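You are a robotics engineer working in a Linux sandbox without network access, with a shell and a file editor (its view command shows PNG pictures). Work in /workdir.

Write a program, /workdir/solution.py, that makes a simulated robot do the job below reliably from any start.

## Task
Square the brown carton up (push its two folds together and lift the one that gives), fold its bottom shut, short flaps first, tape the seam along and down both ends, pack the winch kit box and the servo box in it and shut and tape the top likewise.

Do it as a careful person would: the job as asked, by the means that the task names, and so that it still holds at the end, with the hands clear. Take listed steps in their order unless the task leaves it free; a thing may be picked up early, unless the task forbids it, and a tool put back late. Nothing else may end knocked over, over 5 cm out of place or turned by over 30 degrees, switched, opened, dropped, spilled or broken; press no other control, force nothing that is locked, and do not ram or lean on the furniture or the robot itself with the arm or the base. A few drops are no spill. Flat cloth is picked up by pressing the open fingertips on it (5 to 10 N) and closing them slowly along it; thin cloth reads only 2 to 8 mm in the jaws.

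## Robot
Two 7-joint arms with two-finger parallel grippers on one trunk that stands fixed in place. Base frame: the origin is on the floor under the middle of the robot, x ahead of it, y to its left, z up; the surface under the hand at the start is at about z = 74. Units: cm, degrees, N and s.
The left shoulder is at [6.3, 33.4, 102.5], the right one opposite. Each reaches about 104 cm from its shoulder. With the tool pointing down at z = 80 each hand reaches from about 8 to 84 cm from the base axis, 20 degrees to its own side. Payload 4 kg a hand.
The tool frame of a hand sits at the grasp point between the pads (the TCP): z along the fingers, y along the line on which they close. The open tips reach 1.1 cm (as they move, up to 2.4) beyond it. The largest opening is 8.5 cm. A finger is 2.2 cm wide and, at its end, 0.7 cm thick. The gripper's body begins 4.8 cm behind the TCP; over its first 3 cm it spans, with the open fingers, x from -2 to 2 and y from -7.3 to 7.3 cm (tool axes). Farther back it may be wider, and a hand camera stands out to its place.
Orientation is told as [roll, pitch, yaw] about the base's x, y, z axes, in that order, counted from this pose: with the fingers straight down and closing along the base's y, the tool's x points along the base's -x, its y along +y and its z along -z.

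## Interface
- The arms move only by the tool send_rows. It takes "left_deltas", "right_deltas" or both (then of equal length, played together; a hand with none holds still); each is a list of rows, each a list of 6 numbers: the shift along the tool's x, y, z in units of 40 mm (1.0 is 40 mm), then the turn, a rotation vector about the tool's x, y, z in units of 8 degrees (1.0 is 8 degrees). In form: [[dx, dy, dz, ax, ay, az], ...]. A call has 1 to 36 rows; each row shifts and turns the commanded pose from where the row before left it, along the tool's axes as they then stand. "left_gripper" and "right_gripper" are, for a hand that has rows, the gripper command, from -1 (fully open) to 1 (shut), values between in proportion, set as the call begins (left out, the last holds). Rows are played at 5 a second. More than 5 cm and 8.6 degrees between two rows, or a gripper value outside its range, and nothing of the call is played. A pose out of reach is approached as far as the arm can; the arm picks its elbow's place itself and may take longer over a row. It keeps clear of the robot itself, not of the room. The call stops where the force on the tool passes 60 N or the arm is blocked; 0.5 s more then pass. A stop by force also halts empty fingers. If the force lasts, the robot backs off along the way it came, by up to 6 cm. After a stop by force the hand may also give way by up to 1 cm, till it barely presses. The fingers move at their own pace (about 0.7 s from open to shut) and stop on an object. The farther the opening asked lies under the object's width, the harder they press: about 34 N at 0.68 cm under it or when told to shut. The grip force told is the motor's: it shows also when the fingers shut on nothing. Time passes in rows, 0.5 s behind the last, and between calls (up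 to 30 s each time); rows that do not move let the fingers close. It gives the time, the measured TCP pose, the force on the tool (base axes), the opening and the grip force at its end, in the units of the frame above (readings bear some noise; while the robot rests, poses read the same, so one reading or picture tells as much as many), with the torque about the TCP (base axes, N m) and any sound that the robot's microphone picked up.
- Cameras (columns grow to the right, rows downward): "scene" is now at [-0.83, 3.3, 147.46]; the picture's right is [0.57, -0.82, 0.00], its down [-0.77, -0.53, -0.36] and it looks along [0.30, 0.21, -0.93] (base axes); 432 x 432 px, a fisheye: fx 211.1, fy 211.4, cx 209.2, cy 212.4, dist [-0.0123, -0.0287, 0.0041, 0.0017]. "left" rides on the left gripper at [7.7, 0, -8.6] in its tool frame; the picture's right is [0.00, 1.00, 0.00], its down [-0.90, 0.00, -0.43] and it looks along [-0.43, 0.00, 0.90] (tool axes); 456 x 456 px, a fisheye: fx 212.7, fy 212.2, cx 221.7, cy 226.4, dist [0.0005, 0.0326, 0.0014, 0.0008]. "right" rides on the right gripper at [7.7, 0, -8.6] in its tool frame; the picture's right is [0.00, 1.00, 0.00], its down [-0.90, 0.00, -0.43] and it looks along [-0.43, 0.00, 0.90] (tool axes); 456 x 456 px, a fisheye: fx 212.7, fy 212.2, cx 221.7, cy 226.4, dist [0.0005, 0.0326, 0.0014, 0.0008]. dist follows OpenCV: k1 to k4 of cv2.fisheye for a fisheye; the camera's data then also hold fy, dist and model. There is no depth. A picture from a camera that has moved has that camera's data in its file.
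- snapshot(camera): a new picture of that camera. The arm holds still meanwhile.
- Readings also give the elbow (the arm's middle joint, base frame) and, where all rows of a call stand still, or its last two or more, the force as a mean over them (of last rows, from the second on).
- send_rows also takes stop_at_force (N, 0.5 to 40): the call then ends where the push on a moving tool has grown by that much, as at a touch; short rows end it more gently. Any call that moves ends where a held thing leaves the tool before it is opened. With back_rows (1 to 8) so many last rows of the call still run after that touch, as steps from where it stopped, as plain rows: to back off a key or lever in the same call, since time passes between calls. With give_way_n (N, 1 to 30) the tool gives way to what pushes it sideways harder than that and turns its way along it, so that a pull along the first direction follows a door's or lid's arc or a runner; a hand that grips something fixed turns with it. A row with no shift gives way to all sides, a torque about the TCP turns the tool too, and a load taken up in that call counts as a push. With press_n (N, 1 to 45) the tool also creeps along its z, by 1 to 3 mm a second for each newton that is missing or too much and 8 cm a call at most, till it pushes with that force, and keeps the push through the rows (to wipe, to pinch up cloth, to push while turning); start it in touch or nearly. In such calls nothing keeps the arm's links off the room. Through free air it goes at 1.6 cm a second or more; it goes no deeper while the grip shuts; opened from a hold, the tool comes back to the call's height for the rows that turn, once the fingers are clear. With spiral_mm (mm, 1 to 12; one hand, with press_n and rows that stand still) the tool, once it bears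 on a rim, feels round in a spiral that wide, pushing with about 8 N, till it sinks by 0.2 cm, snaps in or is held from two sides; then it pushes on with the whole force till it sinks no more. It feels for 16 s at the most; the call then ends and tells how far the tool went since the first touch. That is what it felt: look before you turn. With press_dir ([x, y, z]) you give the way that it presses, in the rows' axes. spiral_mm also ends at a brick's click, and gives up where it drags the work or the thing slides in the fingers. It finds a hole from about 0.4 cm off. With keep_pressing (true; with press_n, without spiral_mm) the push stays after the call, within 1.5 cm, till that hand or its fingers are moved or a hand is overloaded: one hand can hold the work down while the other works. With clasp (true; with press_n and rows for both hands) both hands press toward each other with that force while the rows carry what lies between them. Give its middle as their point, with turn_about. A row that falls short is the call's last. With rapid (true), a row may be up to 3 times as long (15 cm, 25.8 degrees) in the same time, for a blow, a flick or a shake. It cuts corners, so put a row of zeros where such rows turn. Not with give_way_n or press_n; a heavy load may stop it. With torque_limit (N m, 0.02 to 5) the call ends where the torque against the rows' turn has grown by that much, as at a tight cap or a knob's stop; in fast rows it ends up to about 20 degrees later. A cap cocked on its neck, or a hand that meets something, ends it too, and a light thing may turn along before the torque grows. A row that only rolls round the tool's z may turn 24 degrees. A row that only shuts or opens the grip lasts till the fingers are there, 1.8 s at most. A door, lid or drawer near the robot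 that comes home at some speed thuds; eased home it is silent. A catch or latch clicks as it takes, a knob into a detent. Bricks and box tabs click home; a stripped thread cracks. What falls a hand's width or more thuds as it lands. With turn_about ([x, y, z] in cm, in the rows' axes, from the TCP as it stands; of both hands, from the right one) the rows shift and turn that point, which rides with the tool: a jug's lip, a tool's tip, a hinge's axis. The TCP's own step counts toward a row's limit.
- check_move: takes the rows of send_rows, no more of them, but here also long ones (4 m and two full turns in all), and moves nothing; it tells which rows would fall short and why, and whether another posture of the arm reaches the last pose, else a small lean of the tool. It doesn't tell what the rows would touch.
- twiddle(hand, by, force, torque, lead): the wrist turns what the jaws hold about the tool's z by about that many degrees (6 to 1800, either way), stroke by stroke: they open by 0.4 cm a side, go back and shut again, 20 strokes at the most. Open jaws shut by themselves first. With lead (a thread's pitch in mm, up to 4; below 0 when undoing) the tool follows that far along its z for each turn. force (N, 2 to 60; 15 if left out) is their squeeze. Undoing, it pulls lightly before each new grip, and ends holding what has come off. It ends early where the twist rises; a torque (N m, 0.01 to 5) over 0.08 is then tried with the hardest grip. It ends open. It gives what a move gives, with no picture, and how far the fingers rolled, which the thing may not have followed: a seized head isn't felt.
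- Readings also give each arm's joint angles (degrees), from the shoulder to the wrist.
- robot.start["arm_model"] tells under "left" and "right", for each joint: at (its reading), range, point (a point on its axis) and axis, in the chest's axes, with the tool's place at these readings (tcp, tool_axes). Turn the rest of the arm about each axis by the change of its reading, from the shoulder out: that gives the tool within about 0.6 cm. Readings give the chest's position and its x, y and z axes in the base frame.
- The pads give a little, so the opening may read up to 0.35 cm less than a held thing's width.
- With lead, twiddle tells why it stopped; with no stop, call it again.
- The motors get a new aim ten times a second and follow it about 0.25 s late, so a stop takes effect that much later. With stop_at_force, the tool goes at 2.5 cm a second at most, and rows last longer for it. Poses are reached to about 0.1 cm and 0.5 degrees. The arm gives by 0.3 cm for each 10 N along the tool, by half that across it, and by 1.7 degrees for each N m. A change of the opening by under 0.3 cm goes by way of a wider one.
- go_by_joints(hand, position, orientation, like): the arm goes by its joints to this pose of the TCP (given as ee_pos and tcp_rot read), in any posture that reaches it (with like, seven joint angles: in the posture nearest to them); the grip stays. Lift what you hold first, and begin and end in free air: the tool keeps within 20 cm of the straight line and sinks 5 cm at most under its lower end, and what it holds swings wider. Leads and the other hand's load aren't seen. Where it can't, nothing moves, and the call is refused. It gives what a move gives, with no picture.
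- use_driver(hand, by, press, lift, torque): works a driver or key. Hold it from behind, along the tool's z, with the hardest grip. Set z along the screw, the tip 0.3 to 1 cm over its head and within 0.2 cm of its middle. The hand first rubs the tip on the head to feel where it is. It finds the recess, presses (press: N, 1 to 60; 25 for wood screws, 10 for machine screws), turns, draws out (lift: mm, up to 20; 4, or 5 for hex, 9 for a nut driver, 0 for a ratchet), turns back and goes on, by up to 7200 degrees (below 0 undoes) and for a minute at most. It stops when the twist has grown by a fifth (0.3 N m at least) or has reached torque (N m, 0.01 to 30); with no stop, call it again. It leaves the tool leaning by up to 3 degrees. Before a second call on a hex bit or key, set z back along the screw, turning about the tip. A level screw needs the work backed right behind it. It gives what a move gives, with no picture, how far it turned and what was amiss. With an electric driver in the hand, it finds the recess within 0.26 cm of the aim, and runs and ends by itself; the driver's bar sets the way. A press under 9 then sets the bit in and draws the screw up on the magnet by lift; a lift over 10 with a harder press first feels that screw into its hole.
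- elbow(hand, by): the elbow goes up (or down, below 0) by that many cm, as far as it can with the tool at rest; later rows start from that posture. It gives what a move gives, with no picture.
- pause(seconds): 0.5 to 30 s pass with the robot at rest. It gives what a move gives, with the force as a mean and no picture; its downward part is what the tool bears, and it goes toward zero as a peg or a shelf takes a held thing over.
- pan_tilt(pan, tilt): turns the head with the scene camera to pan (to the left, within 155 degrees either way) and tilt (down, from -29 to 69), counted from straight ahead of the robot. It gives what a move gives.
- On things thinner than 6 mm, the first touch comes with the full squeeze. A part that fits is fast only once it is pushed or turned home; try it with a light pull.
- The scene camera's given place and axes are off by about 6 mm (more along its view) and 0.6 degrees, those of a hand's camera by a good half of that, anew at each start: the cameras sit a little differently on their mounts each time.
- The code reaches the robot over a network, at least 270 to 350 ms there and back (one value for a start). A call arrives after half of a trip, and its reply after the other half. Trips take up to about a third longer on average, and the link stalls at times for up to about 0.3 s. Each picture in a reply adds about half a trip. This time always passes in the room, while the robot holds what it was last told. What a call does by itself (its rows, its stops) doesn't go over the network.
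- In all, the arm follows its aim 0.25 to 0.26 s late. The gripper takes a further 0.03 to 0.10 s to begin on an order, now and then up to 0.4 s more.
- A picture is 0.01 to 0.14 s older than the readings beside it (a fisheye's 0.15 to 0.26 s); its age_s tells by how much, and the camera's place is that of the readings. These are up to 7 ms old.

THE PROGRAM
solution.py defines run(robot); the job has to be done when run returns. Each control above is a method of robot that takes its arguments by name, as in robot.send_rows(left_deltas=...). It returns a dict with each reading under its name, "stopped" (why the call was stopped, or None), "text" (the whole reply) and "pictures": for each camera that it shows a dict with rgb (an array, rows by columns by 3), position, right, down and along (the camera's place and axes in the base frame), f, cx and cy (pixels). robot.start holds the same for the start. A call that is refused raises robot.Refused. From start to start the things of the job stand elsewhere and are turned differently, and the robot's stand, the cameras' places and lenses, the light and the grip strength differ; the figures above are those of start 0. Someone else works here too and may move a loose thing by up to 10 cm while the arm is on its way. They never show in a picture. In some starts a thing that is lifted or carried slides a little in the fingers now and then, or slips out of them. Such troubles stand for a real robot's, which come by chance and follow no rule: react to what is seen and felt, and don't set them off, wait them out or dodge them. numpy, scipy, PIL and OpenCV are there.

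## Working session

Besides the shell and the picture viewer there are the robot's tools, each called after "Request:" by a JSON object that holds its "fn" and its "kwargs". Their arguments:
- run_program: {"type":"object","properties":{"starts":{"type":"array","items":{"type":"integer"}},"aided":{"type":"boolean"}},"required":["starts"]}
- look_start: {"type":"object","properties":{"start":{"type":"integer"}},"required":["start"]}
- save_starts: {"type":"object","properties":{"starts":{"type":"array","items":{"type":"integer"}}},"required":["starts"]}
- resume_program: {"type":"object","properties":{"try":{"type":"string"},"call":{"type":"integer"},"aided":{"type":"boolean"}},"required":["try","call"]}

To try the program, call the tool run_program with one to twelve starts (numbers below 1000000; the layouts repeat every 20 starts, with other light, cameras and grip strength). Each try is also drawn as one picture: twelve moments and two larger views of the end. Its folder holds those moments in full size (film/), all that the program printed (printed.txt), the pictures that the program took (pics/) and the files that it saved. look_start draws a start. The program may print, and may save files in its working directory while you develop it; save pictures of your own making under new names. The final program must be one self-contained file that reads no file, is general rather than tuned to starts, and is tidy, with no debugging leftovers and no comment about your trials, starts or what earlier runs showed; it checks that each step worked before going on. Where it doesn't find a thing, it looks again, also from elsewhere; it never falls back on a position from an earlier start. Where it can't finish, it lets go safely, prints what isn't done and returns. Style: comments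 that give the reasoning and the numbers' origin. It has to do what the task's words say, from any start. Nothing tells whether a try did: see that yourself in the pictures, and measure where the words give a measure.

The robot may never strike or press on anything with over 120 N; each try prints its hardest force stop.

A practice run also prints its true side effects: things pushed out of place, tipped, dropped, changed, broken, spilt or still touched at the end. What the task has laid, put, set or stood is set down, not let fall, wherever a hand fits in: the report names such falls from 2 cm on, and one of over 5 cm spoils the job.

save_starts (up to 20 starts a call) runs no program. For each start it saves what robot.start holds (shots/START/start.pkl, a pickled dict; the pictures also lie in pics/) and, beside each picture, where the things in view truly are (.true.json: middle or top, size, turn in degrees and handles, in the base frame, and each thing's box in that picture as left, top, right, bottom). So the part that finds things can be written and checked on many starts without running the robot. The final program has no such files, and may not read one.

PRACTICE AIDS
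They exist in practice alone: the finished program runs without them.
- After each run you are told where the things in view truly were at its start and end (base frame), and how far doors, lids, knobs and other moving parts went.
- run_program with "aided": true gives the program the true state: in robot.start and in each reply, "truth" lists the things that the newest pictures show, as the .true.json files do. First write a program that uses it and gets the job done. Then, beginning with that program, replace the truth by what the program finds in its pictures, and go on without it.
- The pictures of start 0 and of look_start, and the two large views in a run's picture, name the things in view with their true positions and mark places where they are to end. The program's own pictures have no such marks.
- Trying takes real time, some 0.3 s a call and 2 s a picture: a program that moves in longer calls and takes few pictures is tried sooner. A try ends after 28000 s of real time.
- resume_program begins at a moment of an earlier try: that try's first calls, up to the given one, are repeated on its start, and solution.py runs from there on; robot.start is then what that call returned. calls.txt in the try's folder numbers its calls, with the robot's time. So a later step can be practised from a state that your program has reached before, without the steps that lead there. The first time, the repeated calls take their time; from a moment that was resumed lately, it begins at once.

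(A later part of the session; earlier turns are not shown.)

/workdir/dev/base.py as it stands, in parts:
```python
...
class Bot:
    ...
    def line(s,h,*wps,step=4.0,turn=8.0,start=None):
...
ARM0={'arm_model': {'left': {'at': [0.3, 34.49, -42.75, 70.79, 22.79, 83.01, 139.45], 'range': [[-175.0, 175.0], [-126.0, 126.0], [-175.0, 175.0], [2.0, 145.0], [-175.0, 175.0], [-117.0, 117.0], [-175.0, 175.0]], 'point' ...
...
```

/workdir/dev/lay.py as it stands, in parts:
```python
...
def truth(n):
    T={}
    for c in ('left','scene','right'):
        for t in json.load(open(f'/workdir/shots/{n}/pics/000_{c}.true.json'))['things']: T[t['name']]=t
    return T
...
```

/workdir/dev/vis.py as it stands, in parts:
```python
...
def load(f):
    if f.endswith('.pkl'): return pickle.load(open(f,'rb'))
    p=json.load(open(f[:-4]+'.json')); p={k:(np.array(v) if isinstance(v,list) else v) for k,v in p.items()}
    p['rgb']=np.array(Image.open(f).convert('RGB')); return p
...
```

View /workdir/start0/pics/000_scene.png

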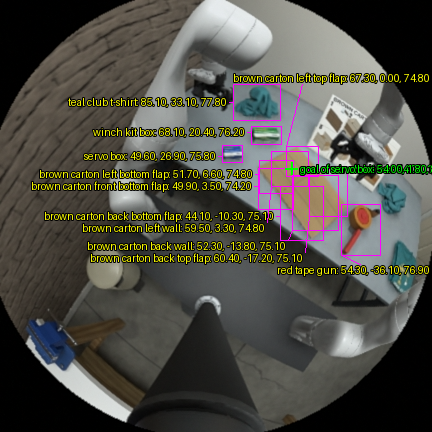

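```bash
cd /workdir; python3 dev/lay.py; python3 - <<'E'
import sys; sys.path.insert(0,'dev')
from lay import truth
for n in range(20):
    T=truth(n); s=f'{n:2d} '
    for k in ('brown carton','red tape gun','winch kit box','servo box'):
        t=T.get(k); s+= f"{k[:5]} {t['centre'][:2]} {t['yaw']:.0f} | " if t else f'{k[:5]} - | '
    for k,t in T.items():
        if 'leaflet' in k or 'card' in k or 'guide' in k: s+=f"{k[:8]} {t['centre'][:2]} {t['yaw']:.0f}"
    print(s)
import json
print(json.dumps(truth(12))[:5000])
E
```

```text
 0 brown [58.1, 0.0] -113 | red t [54.3, -36.1] -14 | winch [68.1, 20.4] -49 | servo [49.6, 26.9] -49 | 
 1 brown [47.6, 2.1] -105 | red t - | winch [38.6, 22.6] 123 | servo [59.7, 21.8] 121 | 
 2 brown [49.7, -8.7] -98 | red t [53.1, -48.4] 10 | winch [59.0, 20.4] 9 | servo [64.3, 9.2] -25 | carton l [88.2, -25.4] -91
 3 brown [50.9, -20.9] -94 | red t [54.0, -55.6] 20 | winch [44.1, 13.5] 13 | servo [63.0, 11.5] -165 | 
 4 brown [39.5, -11.0] -90 | red t [40.5, -51.5] 0 | winch [34.7, 18.0] -5 | servo [46.9, 9.5] -21 | carton l [67.5, -18.5] -90
 5 brown [44.7, 0.0] -77 | red t [43.3, -35.1] 14 | winch [33.9, 19.9] 39 | servo [47.8, 33.0] -143 | carton l [77.2, -11.8] -83
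 6 brown - | red t [47.4, -53.1] 0 | winch [40.1, 3.4] -172 | servo [41.7, 13.4] 92 | carton l [83.2, -34.8] -97
 7 brown [46.2, -6.5] -103 | red t [48.9, -51.4] 5 | winch [44.0, 14.3] 142 | servo [59.4, 15.9] 103 | carton l [79.8, -26.2] -86
 8 brown [49.6, 1.4] -94 | red t [45.5, -45.9] 18 | winch [33.9, 28.1] -65 | servo [55.6, 27.3] -74 | carton l [78.7, -9.9] -107
 9 brown [49.3, -5.7] -89 | red t [44.6, -47.5] 24 | winch [34.0, 11.0] -11 | servo [42.3, 20.9] 145 | carton l [78.7, -16.4] -85
10 brown [35.5, -1.2] -66 | red t [43.5, -43.2] -4 | winch [38.3, 20.2] -20 | servo [42.9, 33.4] -145 | carton l [68.3, -6.6] -76
11 brown [49.5, -6.0] -90 | red t [50.5, -46.4] 0 | winch [44.1, 12.8] 60 | servo [62.6, 25.0] 70 | carton l [77.5, -13.5] -90
12 brown [45.1, -6.7] -95 | red t [48.0, -48.9] 14 | winch [37.9, 28.0] 30 | servo [63.9, 11.1] 85 | carton l [82.1, -16.5] -84
13 brown - | red t - | winch [52.3, 29.1] 7 | servo [53.9, 15.2] 19 | 
14 brown [43.9, -7.1] -89 | red t [46.9, -45.5] 10 | winch [36.8, 18.1] 114 | servo [49.4, 14.5] -34 | carton l [70.9, -12.9] -84
15 brown - | red t [45.6, -65.6] 5 | winch [32.4, -7.8] 12 | servo [48.7, -4.5] 142 | carton l [73.7, -33.7] -87
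16 brown [49.2, -21.7] -79 | red t [47.3, -55.2] -1 | winch [43.6, 2.1] -170 | servo [61.0, 5.8] -33 | carton l [80.3, -29.5] -101
17 brown [47.3, -1.3] -87 | red t [53.7, -43.4] 4 | winch [42.7, 25.1] -82 | servo [55.1, 17.3] 2 | carton l [77.7, -10.1] -99
18 brown [38.5, -9.9] -95 | red t [42.9, -56.1] 13 | winch [45.1, 20.6] -33 | servo [42.9, 7.8] -40 | carton l [69.9, -16.6] -74
19 brown [53.6, -9.3] -101 | red t [57.4, -50.5] -1 | winch [56.6, 8.6] -167 | servo [48.2, 18.3] -152 | carton l [88.7, -24.4] -81
{"brown carton": {"name": "brown carton", "centre": [45.1, -6.7, 74.2], "size": [22.0, 10.1, 0.4], "yaw": -95.0, "tilt": 0, "foot_top_z": [74.0, 74.3]}, "winch kit box": {"name": "winch kit box", "centre": [37.9, 28.0, 76.2], "size": [12.0, 5.5, 4.4], "yaw": 30.0, "tilt": 0, "foot_top_z": [74.0, 78.4], "box": [426, 86, 474, 173]}, "brown carton inside": {"name": "brown carton inside", "top": [40.6, -6.3, 81.8], "size": [20.8, 13.8], "yaw": -95.0}, "servo box": {"name": "servo box", "centre": [63.9, 11.1, 75.8], "size": [7.5, 5.0, 3.6], "yaw": 85.0, "tilt": 0, "foot_top_z": [74.0, 77.6], "box": [346, 235, 392, 271]}, "brown carton back top flap": {"name": "brown carton back top flap", "centre": [52.7, -22.4, 75.1], "handles": [[55.6, -22.6, 75.1]], "moves": "turns", "axis": [0.08, 1.0, 0.0], "pivot": [48.9, -22.1, 75.1], "now": 0.0, "shut_open": [90.0, 0.0], "box": [124, 162, 270, 221]}, "brown carton back wall": {"name": "brown carton back wall", "centre": [43.8, -21.6, 75.1], "moves": "turns", "axis": [-1.0, 0.08, 0.0], "pivot": [42.9, -32.6, 74.9], "now": 178.0, "shut_open": [90.0, 0.0], "box": [115, 92, 286, 178]}, "brown carton front top flap": {"name": "brown carton front top flap", "centre": [53.9, -7.4, 74.2], "handles": [[56.9, -7.7, 74.2]], "moves": "turns",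 "axis": [-0.08, -1.0, 0.0], "pivot": [50.1, -7.1, 74.2], "now": 0.0, "shut_open": [90.0, 0.0], "box": [262, 173, 340, 225]}, "brown carton left top flap": {"name": "brown carton left top flap", "centre": [53.8, -3.9, 74.8], "handles": [[56.8, -4.2, 74.8]], "moves": "turns", "axis": [0.08, 1.0, -0.03], "pivot": [50.0, -3.6, 74.8], "now": 0.0, "shut_open": [90.0, 0.0], "box": [264, 171, 354, 224]}, "brown carton back bottom flap": {"name": "brown carton back bottom flap", "centre": [35.0, -20.9, 75.1], "handles": [[31.7, -24.2, 75.1]], "moves": "turns", "axis": [-0.08, -1.0, 0.0], "pivot": [38.8, -21.2, 75.1], "now": 0.0, "shut_open": [90.0, 0.0], "box": [116, 43, 291, 110]}, "brown carton left wall": {"name": "brown carton left wall", "centre": [45.4, -3.2, 74.8], "moves": "turns", "axis": [-1.0, 0.08, 0.0], "pivot": [44.7, -10.7, 74.9], "now": 2.0, "shut_open": [90.0, 0.0], "box": [268, 106, 373, 185]}, "brown carton front bottom flap": {"name": "brown carton front bottom flap", "centre": [36.2, -6.0, 74.2], "handles": [[33.5, -2.2, 74.2]], "moves": "turns", "axis": [0.08, 1.0, 0.0], "pivot": [40.0, -6.3, 74.2], "now": 0.0, "shut_open": [90.0, 0.0], "box": [272, 55, 379, 122]}, "brown carton left bottom flap": {"name": "brown carton left bottom flap", "centre": [36.9, -2.5, 74.8], "handles": [[33.7, -4.6, 74.9]], "moves": "turns", "axis": [-0.08, -1.0, 0.03], "pivot": [40.7, -2.8, 74.8], "now": 0.0, "shut_open": [90.0, 0.0], "box": [275, 56, 381, 132]}, "carton leaflet": {"name": "carton leaflet", "centre": [82.1, -16.5, 87.3], "size": [42.0, 19.3, 26.5], "yaw": -84.0, "tilt": 0, "foot_top_z": [74.0, 100.5], "box": [111, 271, 393, 440]}, "red tape gun": {"name": "red tape gun", "centre": [48.0, -48.9, 76.9], "size": [30.7, 12.5, 5.8], "yaw": 14.0, "tilt": 0, "foot_top_z":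 [74.0, 79.8], "handles": [[39.3, -52.9, 76.9]], "box": [-15, 66, 108, 266]}, "teal club t-shirt": {"name": "teal club t-shirt", "centre": [80.1, 28.1, 77.8], "corners": [[69.9, 35.2, 74.7], [82.3, 17.1, 75.1], [90.0, 20.9, 74.9], [77.7, 37.8, 74.7]], "top_z": 87.7, "box": [348, 262, 440, 360]}}
```

View /workdir/tmp/lay.png

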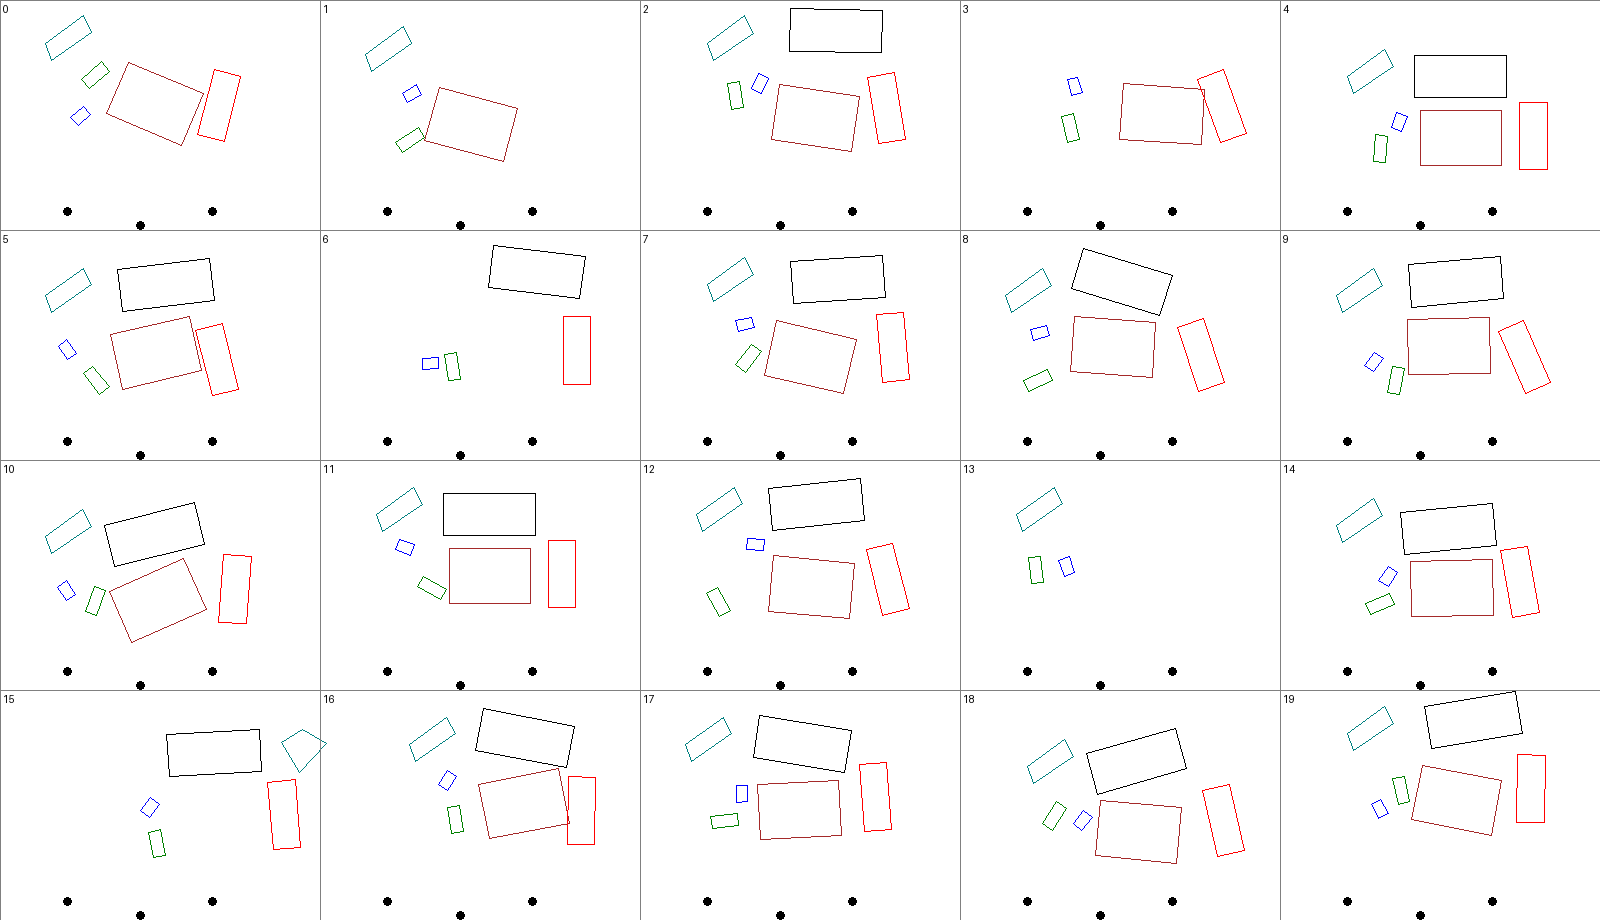

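```bash
cd /workdir; mkdir -p src; cat > src/p0_head.py <<'E'
"""Erect a flat carton, tape its bottom, pack two boxes in it and tape its top.

Units are cm, degrees and N; places are in the robot's base frame.
"""
import itertools
import math
from collections import namedtuple

import cv2
import numpy as np
from scipy.optimize import minimize
from scipy.spatial.transform import Rotation

X, Y, Z = np.eye(3)
LEFT, RIGHT = BOTH = ("left", "right")
SIDE = {LEFT: 1.0, RIGHT: -1.0}
TABLE = 74.0

Pose = namedtuple("Pose", "p R")


class Trouble(Exception):
    """A step did not go as planned; the caller may clear the hands and try again."""


# ------------------------------------------------------------------ geometry

def vec(*parts):
    return np.array(parts, float)


def unit(v):
    return np.asarray(v, float) / np.linalg.norm(v)


def sin(deg):
    return math.sin(math.radians(deg))


def cos(deg):
    return math.cos(math.radians(deg))


def wrap(deg, period=360.0):
    return (deg + period / 2) % period - period / 2


def heading(deg):
    """The level direction that is turned by deg from straight ahead."""
    return vec(cos(deg), sin(deg), 0)


def at_height(p, z):
    return vec(p[0], p[1], z)


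def rot(axis, deg):
    x, y, z = axis
    c, s = cos(deg), sin(deg)
    k = 1 - c
    return np.array([[c + x * x * k, x * y * k - z * s, x * z * k + y * s],
                     [y * x * k + z * s, c + y * y * k, y * z * k - x * s],
                     [z * x * k - y * s, z * y * k + x * s, c + z * z * k]])


def turn_of(R):
    """Rotation vector of R, in degrees."""
    v = vec(R[2, 1] - R[1, 2], R[0, 2] - R[2, 0], R[1, 0] - R[0, 1]) / 2
    s, c = np.linalg.norm(v), (np.trace(R) - 1) / 2
    if s < 1e-4:
        return np.degrees(v) if c > 0 else Rotation.from_matrix(R).as_rotvec(degrees=True)
    return v / s * math.degrees(math.atan2(s, c))


def frame(z, x):
    """Tool axes with the fingers along z and the camera's side as near to x as can be."""
    z = unit(z)
    x = unit(x - z * (x @ z))
    return np.column_stack([x, np.cross(z, x), z])


def leaning(inward, deg):
    """Tool axes with the fingers pointing down and by deg inward, the camera outside."""
    return frame(inward * sin(deg) - Z * cos(deg), -inward * cos(deg) - Z * sin(deg))


def shifted(pose, by):
    return Pose(pose.p + by, pose.R)


def between(a, b, step=4.0, turn=7.5, pivot=np.zeros(3)):
    """Poses from a (left out) to b; the point pivot (tool axes) goes in a straight line."""
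    twist = turn_of(a.R.T @ b.R)
    angle = np.linalg.norm(twist)
    start, end = a.p + a.R @ pivot, b.p + b.R @ pivot
    way = np.linalg.norm(end - start) + math.radians(angle) * np.linalg.norm(pivot)
    count = max(1, math.ceil(way / step - 1e-6), math.ceil(angle / turn - 1e-6))
    poses = []
    for u in np.arange(1, count + 1) / count:
        R = a.R @ rot(twist / angle, angle * u) if angle > 1e-6 else b.R
        poses.append(Pose(start + (end - start) * u - R @ pivot, R))
    return poses


def through(*poses, **pace):
    return [pose for a, b in zip(poses, poses[1:]) for pose in between(a, b, **pace)]

E
cat > src/p1_arm.py <<'E'

# ---------------------------------------------------------------- kinematics

class Arm:
    """One arm's kinematics, used to choose a posture that lasts through a whole step."""

    def __init__(self, start, hand):
        model, chest = start["arm_model"][hand], np.array(start["chest position"])
        self.side = SIDE[hand]
        self.zero = np.array(model["at"])
        self.low, self.high = np.array(model["range"]).T
        self.points = np.array(model["point"]) + chest
        self.axes = np.array([unit(axis) for axis in model["axis"]])
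        tool_x, _, tool_z = np.array(model["tool_axes"])
        self.tool = Pose(np.array(model["tcp"]) + chest, frame(tool_z, tool_x))

    def forward(self, q):
        """The tool's pose, and a point and the direction of each joint's axis."""
        R, shift = np.eye(3), np.zeros(3)
        points, axes = np.empty((7, 3)), np.empty((7, 3))
        for i, angle in enumerate(q - self.zero):
            points[i], axes[i] = R @ self.points[i] + shift, R @ self.axes[i]
            R = R @ rot(self.axes[i], angle)
            shift = points[i] - R @ self.points[i]
        return Pose(R @ self.tool.p + shift, R @ self.tool.R), points, axes

    def solve(self, pose, q, rounds=12):
        """Least joint motion from q to the pose, which is how the robot follows rows.

        Gives the angles, the joint points and the Jacobian, or None if out of reach.
        """
        for _ in range(rounds):
            tool, points, axes = self.forward(q)
            # Lengths count in units of the hand's 30 cm, to weigh like angles.
            error = np.r_[(pose.p - tool.p) / 30, np.radians(turn_of(pose.R @ tool.R.T))]
            J = np.vstack([np.cross(axes, tool.p - points).T / 30, axes.T])
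            size = np.linalg.norm(error)
            if size < 3e-3:
                return q, points, J
            step = J.T @ np.linalg.solve(J @ J.T + 1e-3 * np.eye(6), error)
            q = q + np.degrees(step) * min(1.0, 0.5 / size)
        return None

    def margin(self, q):
        return min(np.min(q - self.low), np.min(self.high - q))

    def postures(self, pose):
        """Postures at the pose, with the elbow swung round step by step, wrist bent either way."""
        seeds = (vec(0, 35, swing, 90, 0, 70, 0) for swing in (0, -60, 60))
        first = next(filter(None, (self.solve(pose, q, 60) for q in seeds)), None)
        found = [first[0]] if first else []
        for way in (1, -1) if first else ():
            q, _, J = first
            idle = np.linalg.svd(J)[2][-1] * way
            for _ in range(22):
                result = self.solve(pose, q + 14 * idle)
                if not result or result[1][3, 2] < TABLE + 20:
                    break
                q, _, J = result
                new = np.linalg.svd(J)[2][-1]
                idle = new if new @ idle > 0 else -new
                found.append(q)
        # Half turns of the joints on both sides of a hinge mirror that hinge's angle.
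        found = [q if q[1] > 0 else q * [1, -1, 1, 1, 1, 1, 1] + [180, 0, 180, 0, 0, 0, 0]
                 for q in found]
        found += [q * [1, 1, 1, 1, 1, -1, 1] + [0, 0, 0, 0, 180, 0, 180] for q in found]
        return [q for q in map(wrap, found) if self.margin(q) > 1]

    def merit(self, q, path):
        """How well a posture lasts along a path; about the least joint margin in degrees."""
        worst = 25.0
        for pose in path:
            result = self.solve(pose, q)
            if not result:
                return -math.inf
            q, points, _ = result
            _, out, up = points[3] * [1, self.side, 1]
            # The elbow stays up, clear of the head and of the other arm. The left one
            # also stays within the robot's own width: a wall may stand on that side.
            worst = min(worst, self.margin(q), 1.5 * (up - 95), 1.5 * (out - 8),
                        4 * (46 - out) if self.side > 0 else worst)
        return worst

    def plan(self, path, now):
        """The best posture at the path's first pose, not needlessly far from the present one."""
        def worth(q):
            # Flipping the wrist swings the hand wide, so it has to bring a real gain.
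            flip = 12 * (q[5] * now[5] < 0)
            return self.merit(q, path) - flip - 0.012 * np.abs(q - now).sum()
        return max(self.postures(path[0]), key=worth, default=None)

E
cat > src/p2_hands.py <<'E'

# -------------------------------------------------------------------- motion

DOWN = np.diag([-1.0, 1.0, -1.0])     # tool axes at roll, pitch and yaw 0
OPEN, SHUT = 8.5, 0.0


def tip_length(gap):
    """How far the fingertips reach beyond the TCP; they swing back as they open."""
    return float(np.interp(gap, [0, 3, 5, 7, 8.5], [2.4, 2.3, 2.05, 1.6, 1.1]))


class Hands:
    """Moves the hands along poses in the base frame and keeps the newest readings."""

    def __init__(self, robot):
        self.robot = robot
        self.reading = robot.start
        self.arm = {hand: Arm(robot.start, hand) for hand in BOTH}
        self.aim = {hand: self.pose(hand) for hand in BOTH}
        self.loaded = set()           # hands that hold something
        self.heard = []

    def pose(self, hand):
        angles = self.reading[hand + "_tcp_rot"]
        return Pose(vec(*self.reading[hand + "_ee_pos"]),
                    Rotation.from_euler("xyz", angles, degrees=True).as_matrix() @ DOWN)

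    def force(self, hand):
        return vec(*self.reading[hand + "_wrist_force"])

    def gap(self, hand):
        return self.reading[hand + "_finger_gap"]

    def joints(self, hand):
        return vec(*self.reading[hand + "_joint angles"])

    def call(self, name, keep=(), **arguments):
        """Calls the robot. Hands not named in keep take their next rows from where they are."""
        try:
            self.reading = getattr(self.robot, name)(**arguments)
        except self.robot.Refused as refusal:
            raise Trouble(f"{name} was refused: {refusal}") from None
        for hand in BOTH:
            if hand not in keep or self.reading["stopped"]:
                self.aim[hand] = self.pose(hand)
        self.heard += [line for line in self.reading["text"].splitlines() if "heard" in line]
        return self.reading["stopped"]

    def rows(self, hand, path):
        poses = [self.aim[hand]] + path
        return [np.r_[a.R.T @ (b.p - a.p) / 4, turn_of(a.R.T @ b.R) / 8].tolist()
                for a, b in zip(poses, poses[1:])]

    def play(self, paths, gaps=None, **options):
        """Plays a path for one hand or both. Tells whether a wanted touch ended it."""
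        count = max(map(len, paths.values()))
        paths = {hand: path + path[-1:] * (count - len(path)) for hand, path in paths.items()}
        feeling = "press_n" in options
        arguments = {hand + "_deltas": self.rows(hand, path[:36]) for hand, path in paths.items()}
        for hand, gap in (gaps or {}).items():
            arguments[hand + "_gripper"] = 1 - 2 * gap / OPEN
        stopped = self.call("send_rows", keep=() if feeling else paths, **arguments, **options)
        if stopped and "left the tool" in stopped:
            if self.loaded & set(paths):
                raise Trouble("the load slipped out of the hand")
            # Empty fingers that come off a surface give the same stop: go on.
            return self.play({hand: self.rest_of(hand, path) for hand, path in paths.items()},
                             gaps, **options)
        if stopped:
            if "stop_at_force" in options:
                return True
            raise Trouble(stopped)
        for hand, path in paths.items() if not feeling else ():
            self.aim[hand] = path[:36][-1]
            miss = np.linalg.norm(self.pose(hand).p - self.aim[hand].p)
            # Unloaded, the hand is where it aims, so the sum of the rows cannot drift.
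            if miss > 2.5 or hand not in self.loaded and np.linalg.norm(self.force(hand)) < 2.5:
                self.aim[hand] = self.pose(hand)
            if miss > 2.5:
                raise Trouble(f"the {hand} hand fell {miss:.0f} cm short")
        if count > 36:
            return self.play({hand: path[36:] for hand, path in paths.items()}, **options)
        return False

    def rest_of(self, hand, path):
        here = self.aim[hand]
        nearest = np.argmin([np.linalg.norm(pose.p - here.p) for pose in path])
        return between(here, path[nearest]) + path[nearest + 1:]

    def move(self, goals, gaps=None, step=4.0, turn=7.5, **options):
        """Moves each hand straight to its goal, or through its list of goals."""
        paths = {hand: through(self.aim[hand], *(goal if isinstance(goal, list) else [goal]),
                               step=step, turn=turn) for hand, goal in goals.items()}
        return self.play(paths, gaps, **options)

    def shift(self, shifts, **options):
        return self.move({hand: shifted(self.aim[hand], by) for hand, by in shifts.items()},
                         **options)

    def jaws(self, gaps):
        self.play({hand: [self.aim[hand]] for hand in gaps}, gaps)

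    def press(self, hand, path, direction, force, **options):
        """Follows the path while pushing along direction (base axes) with that force."""
        self.play({hand: path}, press_n=force,
                  press_dir=(self.aim[hand].R.T @ direction).tolist(), **options)

    def enter(self, hand, *poses):
        """Goes by the joints to the first pose, in a posture fit for the others too."""
        path = [poses[0]] + through(*poses, step=9, turn=18)
        posture = self.arm[hand].plan(path, self.joints(hand))
        if posture is None:
            raise Trouble(f"the {hand} hand cannot reach {np.round(poses[0].p)}")
        angles = Rotation.from_matrix(poses[0].R @ DOWN).as_euler("xyz", degrees=True)
        stopped = self.call("go_by_joints", hand=hand, position=poses[0].p.tolist(),
                            orientation=angles.tolist(), like=posture.tolist())
        if stopped:
            raise Trouble(stopped)

    def picture(self, camera):
        return self.robot.snapshot(camera=camera)["pictures"][camera]

E
cat > src/hook.py <<'E'

# ======================= DEV HOOK =======================
import pickle, time as _time, traceback, base64
np.set_printoptions(precision=2, suppress=True, linewidth=200)
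def log(*a): print(*a, file=open('log.txt', 'a'))
class Spy:
    def __init__(s, r, n0=0):
        s._r = r; s.start = r.start; s.Refused = r.Refused; s.n = n0; s.last = r.start; s.tag = ''; s.truth = {}; s.verbose = True
        if 'arm_model' not in s.start: s.start = dict(s.start); s.start.update(ARM0)
    def __getattr__(s, name):
        f = getattr(s._r, name)
        def g(**k):
            try: r = f(**k)
            except s.Refused as e: log('REFUSED', name, e); raise
            s.n += 1
            if 'left_ee_pos' in r: s.last = r
            if name == 'snapshot':
                tr = r.get('truth'); tr = tr['things'] if isinstance(tr, dict) else tr
                T = {t['name']: t for t in tr or []}; s.truth.update(T); s.seen = T
                pic = r['pictures'][k['camera']]
                pickle.dump(dict(pic=pic, truth=T, cam=k['camera'], tag=s.tag, reading={a: b for a, b in s.last.items() if a.startswith(('left_', 'right_', 'time'))}), open(f"v{s.n:03d}_{s.tag}_{k['camera']}.pkl", 'wb'))
            elif s.verbose:
                hs = [h for h in BOTH if h + '_deltas' in k or k.get('hand') == h]
                o = ' '.join(f'{a}={b}' for a, b in k.items() if a in ('press_n', 'stop_at_force', 'clasp', 'keep_pressing'))
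                t = f"  #{s.n} {r.get('time_s', 0):.0f}s {name[:4]}{len(k.get(hs[0] + '_deltas', [])) if hs else ''} {o}"
                for h in hs:
                    t += f" {h[0].upper()}{np.round(r[h + '_ee_pos'], 1).tolist()} F{r[h + '_wrist_force']} g{r[h + '_finger_gap']} q{np.round(r[h + '_joint angles']).astype(int).tolist()}".replace(', ', ',')
                ex = [l for l in r.get('text', '').split('\n') if l.strip() and not l.startswith(('left_', 'right_', 'time_s', 'chest', 'head', 'truth', 'left joints', 'right joints', 'stops so far'))]
                log(t, ('!! ' + ' | '.join(ex)[:230]) if ex else '')
            return r
        return g
def truth_line(T):
    s = ''
    for n, t in sorted(T.items()):
        if 'now' in t and n.startswith('brown') and abs(t['now']) > 2: s += n.replace('brown carton ', '').replace(' flap', '').replace('bottom', 'B').replace('top', 'T').replace(' wall', 'W').replace(' ', '') + f"={t['now']:.0f} "
    for n in ('brown carton', 'red tape gun', 'winch kit box', 'servo box'):
        if n in T: t = T[n]; s += f"| {n[:3]} {t['centre']} y{t['yaw']:.0f} t{t['tilt']} "
    return s
E
python3 - <<'E'
import re
s=open('/workdir/dev/base.py').read()
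a=[l for l in s.split('\n') if l.startswith('ARM0=')][0]
open('/workdir/src/hook.py','a').write(a+'\n')
E
cat > src/x_survey.py <<'E'
PARK={LEFT:Pose(vec(32,32,108),leaning(X,10)),RIGHT:Pose(vec(32,-45,108),leaning(X,10))}
def run(robot):
    r=Spy(robot); h=Hands(r); r.tag='survey'
    h.call('pan_tilt',pan=-10,tilt=55)
    for k in BOTH: h.enter(k,PARK[k])
    for c in ('scene','left','right'): h.picture(c)
    log(truth_line(r.truth))
E
cat > bd.sh <<'E'
#!/bin/bash
cd /workdir; cat src/p[0-9]*.py src/hook.py "$@" > solution.py && python3 -c "import ast;ast.parse(open('solution.py').read())"
E
chmod +x bd.sh; ./bd.sh src/x_survey.py; python3 - <<'E'
import pickle,time,sys
sys.path.insert(0,'/workdir')
from solution import *
import solution as S
for n in range(20):
    st=pickle.load(open(f'/workdir/shots/{n}/start.pkl','rb'))
    out=''
    for h in BOTH:
        a=Arm(st,h); now=vec(*st[h+'_joint angles']); t=time.time(); q=a.plan([S.PARK[h]],now)
        out+=f"{np.round(now).astype(int)} -> {np.round(q).astype(int)} {a.merit(q,[S.PARK[h]]):.0f} {time.time()-t:.2f}s | "
    if n<6: print(n,out)
E
```

```text
0 [  40   34   73   95  -33   77 -142] -> [ 128   19  144  112  -14   74 -160] 18 0.14s | [ 12  21 -27  78  10  84 142] -> [-101   45 -131  111   39   92  148] 25 0.11s | 
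1 [-50  30 -81  93  30  82 147] -> [-131   19 -149  114   13   73  159] 11 0.15s | [ 36  16  -8  86   2  79 136] -> [-103   44 -130  111   38   91  149] 24 0.14s | 
2 [-28  31 -60  92  28  74 144] -> [-125   20 -146  114   16   74  155] 13 0.13s | [-32  35 -70  91  34  78 138] -> [-101   45 -131  111   39   92  148] 25 0.13s | 
3 [  4  21 -34  83  12  80 141] -> [ 128   19  144  112  -14   74 -160] 18 0.13s | [-46  37 -88  91  37  88 137] -> [-103   44 -130  111   38   91  149] 24 0.14s | 
4 [  0  34 -43  71  23  83 139] -> [ 132   18  147  112  -13   73 -163] 17 0.15s | [-39  33 -79  85  32  89 141] -> [-101   45 -131  111   39   92  148] 25 0.15s | 
5 [-42  31 -73  94  30  78 145] -> [-125   20 -146  114   16   74  156] 13 0.15s | [  5  34 -34  73  18  79 142] -> [-101   45 -131  111   39   92  148] 25 0.14s | 
```

```bash
cd /workdir; python3 - <<'E'
s=open('src/p1_arm.py').read()
s=s.replace("_, out, up = points[3] * [1, self.side, 1]","ahead, out, up = points[3] * [1, self.side, 1]")
s=s.replace("1.5 * (up - 95), 1.5 * (out - 8),\n","1.5 * (up - 95), 1.5 * (out - 8), 2 * ahead + 10,\n")
open('src/p1_arm.py','w').write(s)
s=open('src/x_survey.py').read()
s=s.replace("PARK={LEFT:Pose(vec(32,32,108),leaning(X,10)),RIGHT:Pose(vec(32,-45,108),leaning(X,10))}","PARK={LEFT:Pose(vec(40,26,106),leaning(-Y,12)),RIGHT:Pose(vec(40,-48,106),leaning(Y,12))}")
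open('src/x_survey.py','w').write(s)
E
./bd.sh src/x_survey.py; python3 - <<'E'
import pickle,time,sys
sys.path.insert(0,'/workdir')
from solution import *
import solution as S
for n in range(20):
    st=pickle.load(open(f'/workdir/shots/{n}/start.pkl','rb'))
    out=''
    for h in BOTH:
        a=Arm(st,h); now=vec(*st[h+'_joint angles']); t=time.time(); q=a.plan([S.PARK[h]],now)
        out+=f"{np.round(st[h+'_ee_pos']).astype(int)} {np.round(now).astype(int)} -> {np.round(q).astype(int)} {a.merit(q,[S.PARK[h]]):.0f} | "
    print(n,out.replace('  ',' ').replace('  ',' '))
E
```

```text
0 [49 37 99] [ 40 34 73 95 -33 77 -142] -> [ 58 7 66 102 -19 78 -79] 25 | [ 45 -10 107] [ 12 21 -27 78 10 84 142] -> [-48 14 -20 89 -6 83 -61] 25 | 
1 [ 44 32 104] [-50 30 -81 93 30 82 147] -> [-49 11 -59 99 -2 74 -98] 25 | [ 37 -5 106] [ 36 16 -8 86 2 79 136] -> [-40 14 -10 90 -8 83 -58] 25 | 
2 [48 25 99] [-28 31 -60 92 28 74 144] -> [-49 11 -59 99 -3 74 -98] 25 | [ 48 -25 100] [-32 35 -70 91 34 78 138] -> [-79 28 -72 89 15 84 -83] 25 | 
3 [ 44 12 105] [ 4 21 -34 83 12 80 141] -> [-24 6 -28 99 -9 75 -91] 25 | [ 45 -30 104] [-46 37 -88 91 37 88 137] -> [-81 39 -89 89 27 89 -97] 25 | 
4 [ 53 13 103] [ 0 34 -43 71 23 83 139] -> [-33 7 -38 99 -8 74 -93] 25 | [ 47 -28 107] [-39 33 -79 85 32 89 141] -> [-81 33 -81 89 21 86 -90] 25 | 
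5 [ 46 29 102] [-42 31 -73 94 30 78 145] -> [-49 11 -59 99 -3 74 -98] 25 | [ 53 -12 101] [ 5 34 -34 73 18 79 142] -> [-56 16 -31 89 -3 82 -64] 25 | 
6 [ 44 12 105] [ 5 22 -35 82 13 80 139] -> [-24 6 -28 99 -9 74 -91] 25 | [ 47 -27 106] [-36 34 -78 85 34 87 139] -> [-81 33 -81 88 21 86 -90] 25 | 
7 [ 50 22 104] [ -8 24 -34 81 14 79 153] -> [-24 6 -28 99 -9 75 -91] 25 | [ 50 -22 105] [-24 32 -63 81 28 84 141] -> [-75 24 -62 89 9 83 -77] 25 | 
8 [ 52 38 106] [ 33 30 68 80 -28 88 -148] -> [ 59 7 66 102 -19 78 -79] 25 | [ 53 -12 98] [ 5 35 -33 76 19 74 141] -> [-56 16 -31 89 -3 82 -64] 25 | 
9 [52 24 97] [-27 44 -71 86 42 80 134] -> [-49 11 -59 99 -3 74 -98] 25 | [ 49 -23 100] [-22 31 -55 89 26 74 144] -> [-70 20 -52 89 4 82 -72] 25 | 
10 [ 53 41 105] [ 11 25 33 77 -13 82 -159] -> [ 13 5 14 100 -14 75 -86] 25 | [ 45 -9 105] [ 18 23 -21 79 8 80 141] -> [-48 14 -20 90 -6 83 -61] 25 | 
11 [48 25 99] [-19 25 -42 93 18 69 153] -> [-33 7 -38 99 -8 74 -93] 25 | [ 52 -14 103] [ 2 32 -36 73 18 81 144] -> [-56 16 -31 89 -3 82 -64] 25 | 
12 [ 51 19 104] [-12 30 -49 77 23 83 144] -> [-42 9 -49 99 -6 74 -95] 25 | [ 51 -18 98] [-10 33 -46 84 24 73 142] -> [-63 18 -42 89 0 82 -68] 25 | 
13 [ 50 21 103] [-24 39 -73 82 37 86 132] -> [-49 11 -59 99 -3 74 -98] 25 | [ 44 -12 106] [ 4 22 -36 81 13 82 140] -> [-56 16 -31 89 -3 82 -64] 25 | 
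14 [ 47 27 104] [-21 21 -42 87 14 77 158] -> [-33 7 -38 99 -8 74 -93] 25 | [ 48 -25 107] [-32 33 -73 82 31 88 140] -> [-79 28 -72 89 15 84 -83] 25 | 
15 [ 38 -2 104] [ 50 23 3 80 -1 78 133] -> [ 4 5 3 100 -13 75 -87] 25 | [ 52 -48 103] [ 14 30 55 80 -25 82 -140] -> [ 8 17 55 91 -22 88 -41] 25 | 
16 [53 12 99] [ 5 34 -33 75 19 76 142] -> [-24 6 -28 99 -9 75 -91] 25 | [ 52 -35 99] [-40 39 -66 86 36 79 151] -> [-75 24 -62 89 9 83 -77] 25 | 
17 [ 46 28 104] [-38 28 -68 90 26 80 147] -> [-49 11 -59 99 -3 74 -98] 25 | [ 44 -13 108] [ 7 20 -31 80 10 83 143] -> [-56 16 -31 89 -3 82 -64] 25 | 
18 [ 50 21 103] [-10 26 -39 82 16 78 150] -> [-33 7 -38 99 -8 74 -93] 25 | [ 47 -27 108] [-36 31 -75 82 30 90 143] -> [-79 28 -72 89 15 84 -83] 25 | 
19 [ 49 24 102] [ -7 22 -28 87 10 74 158] -> [-24 6 -28 99 -9 75 -91] 25 | [ 49 -23 97] [-23 34 -58 91 30 72 140] -> [-70 20 -52 89 4 82 -72] 25 | 
```

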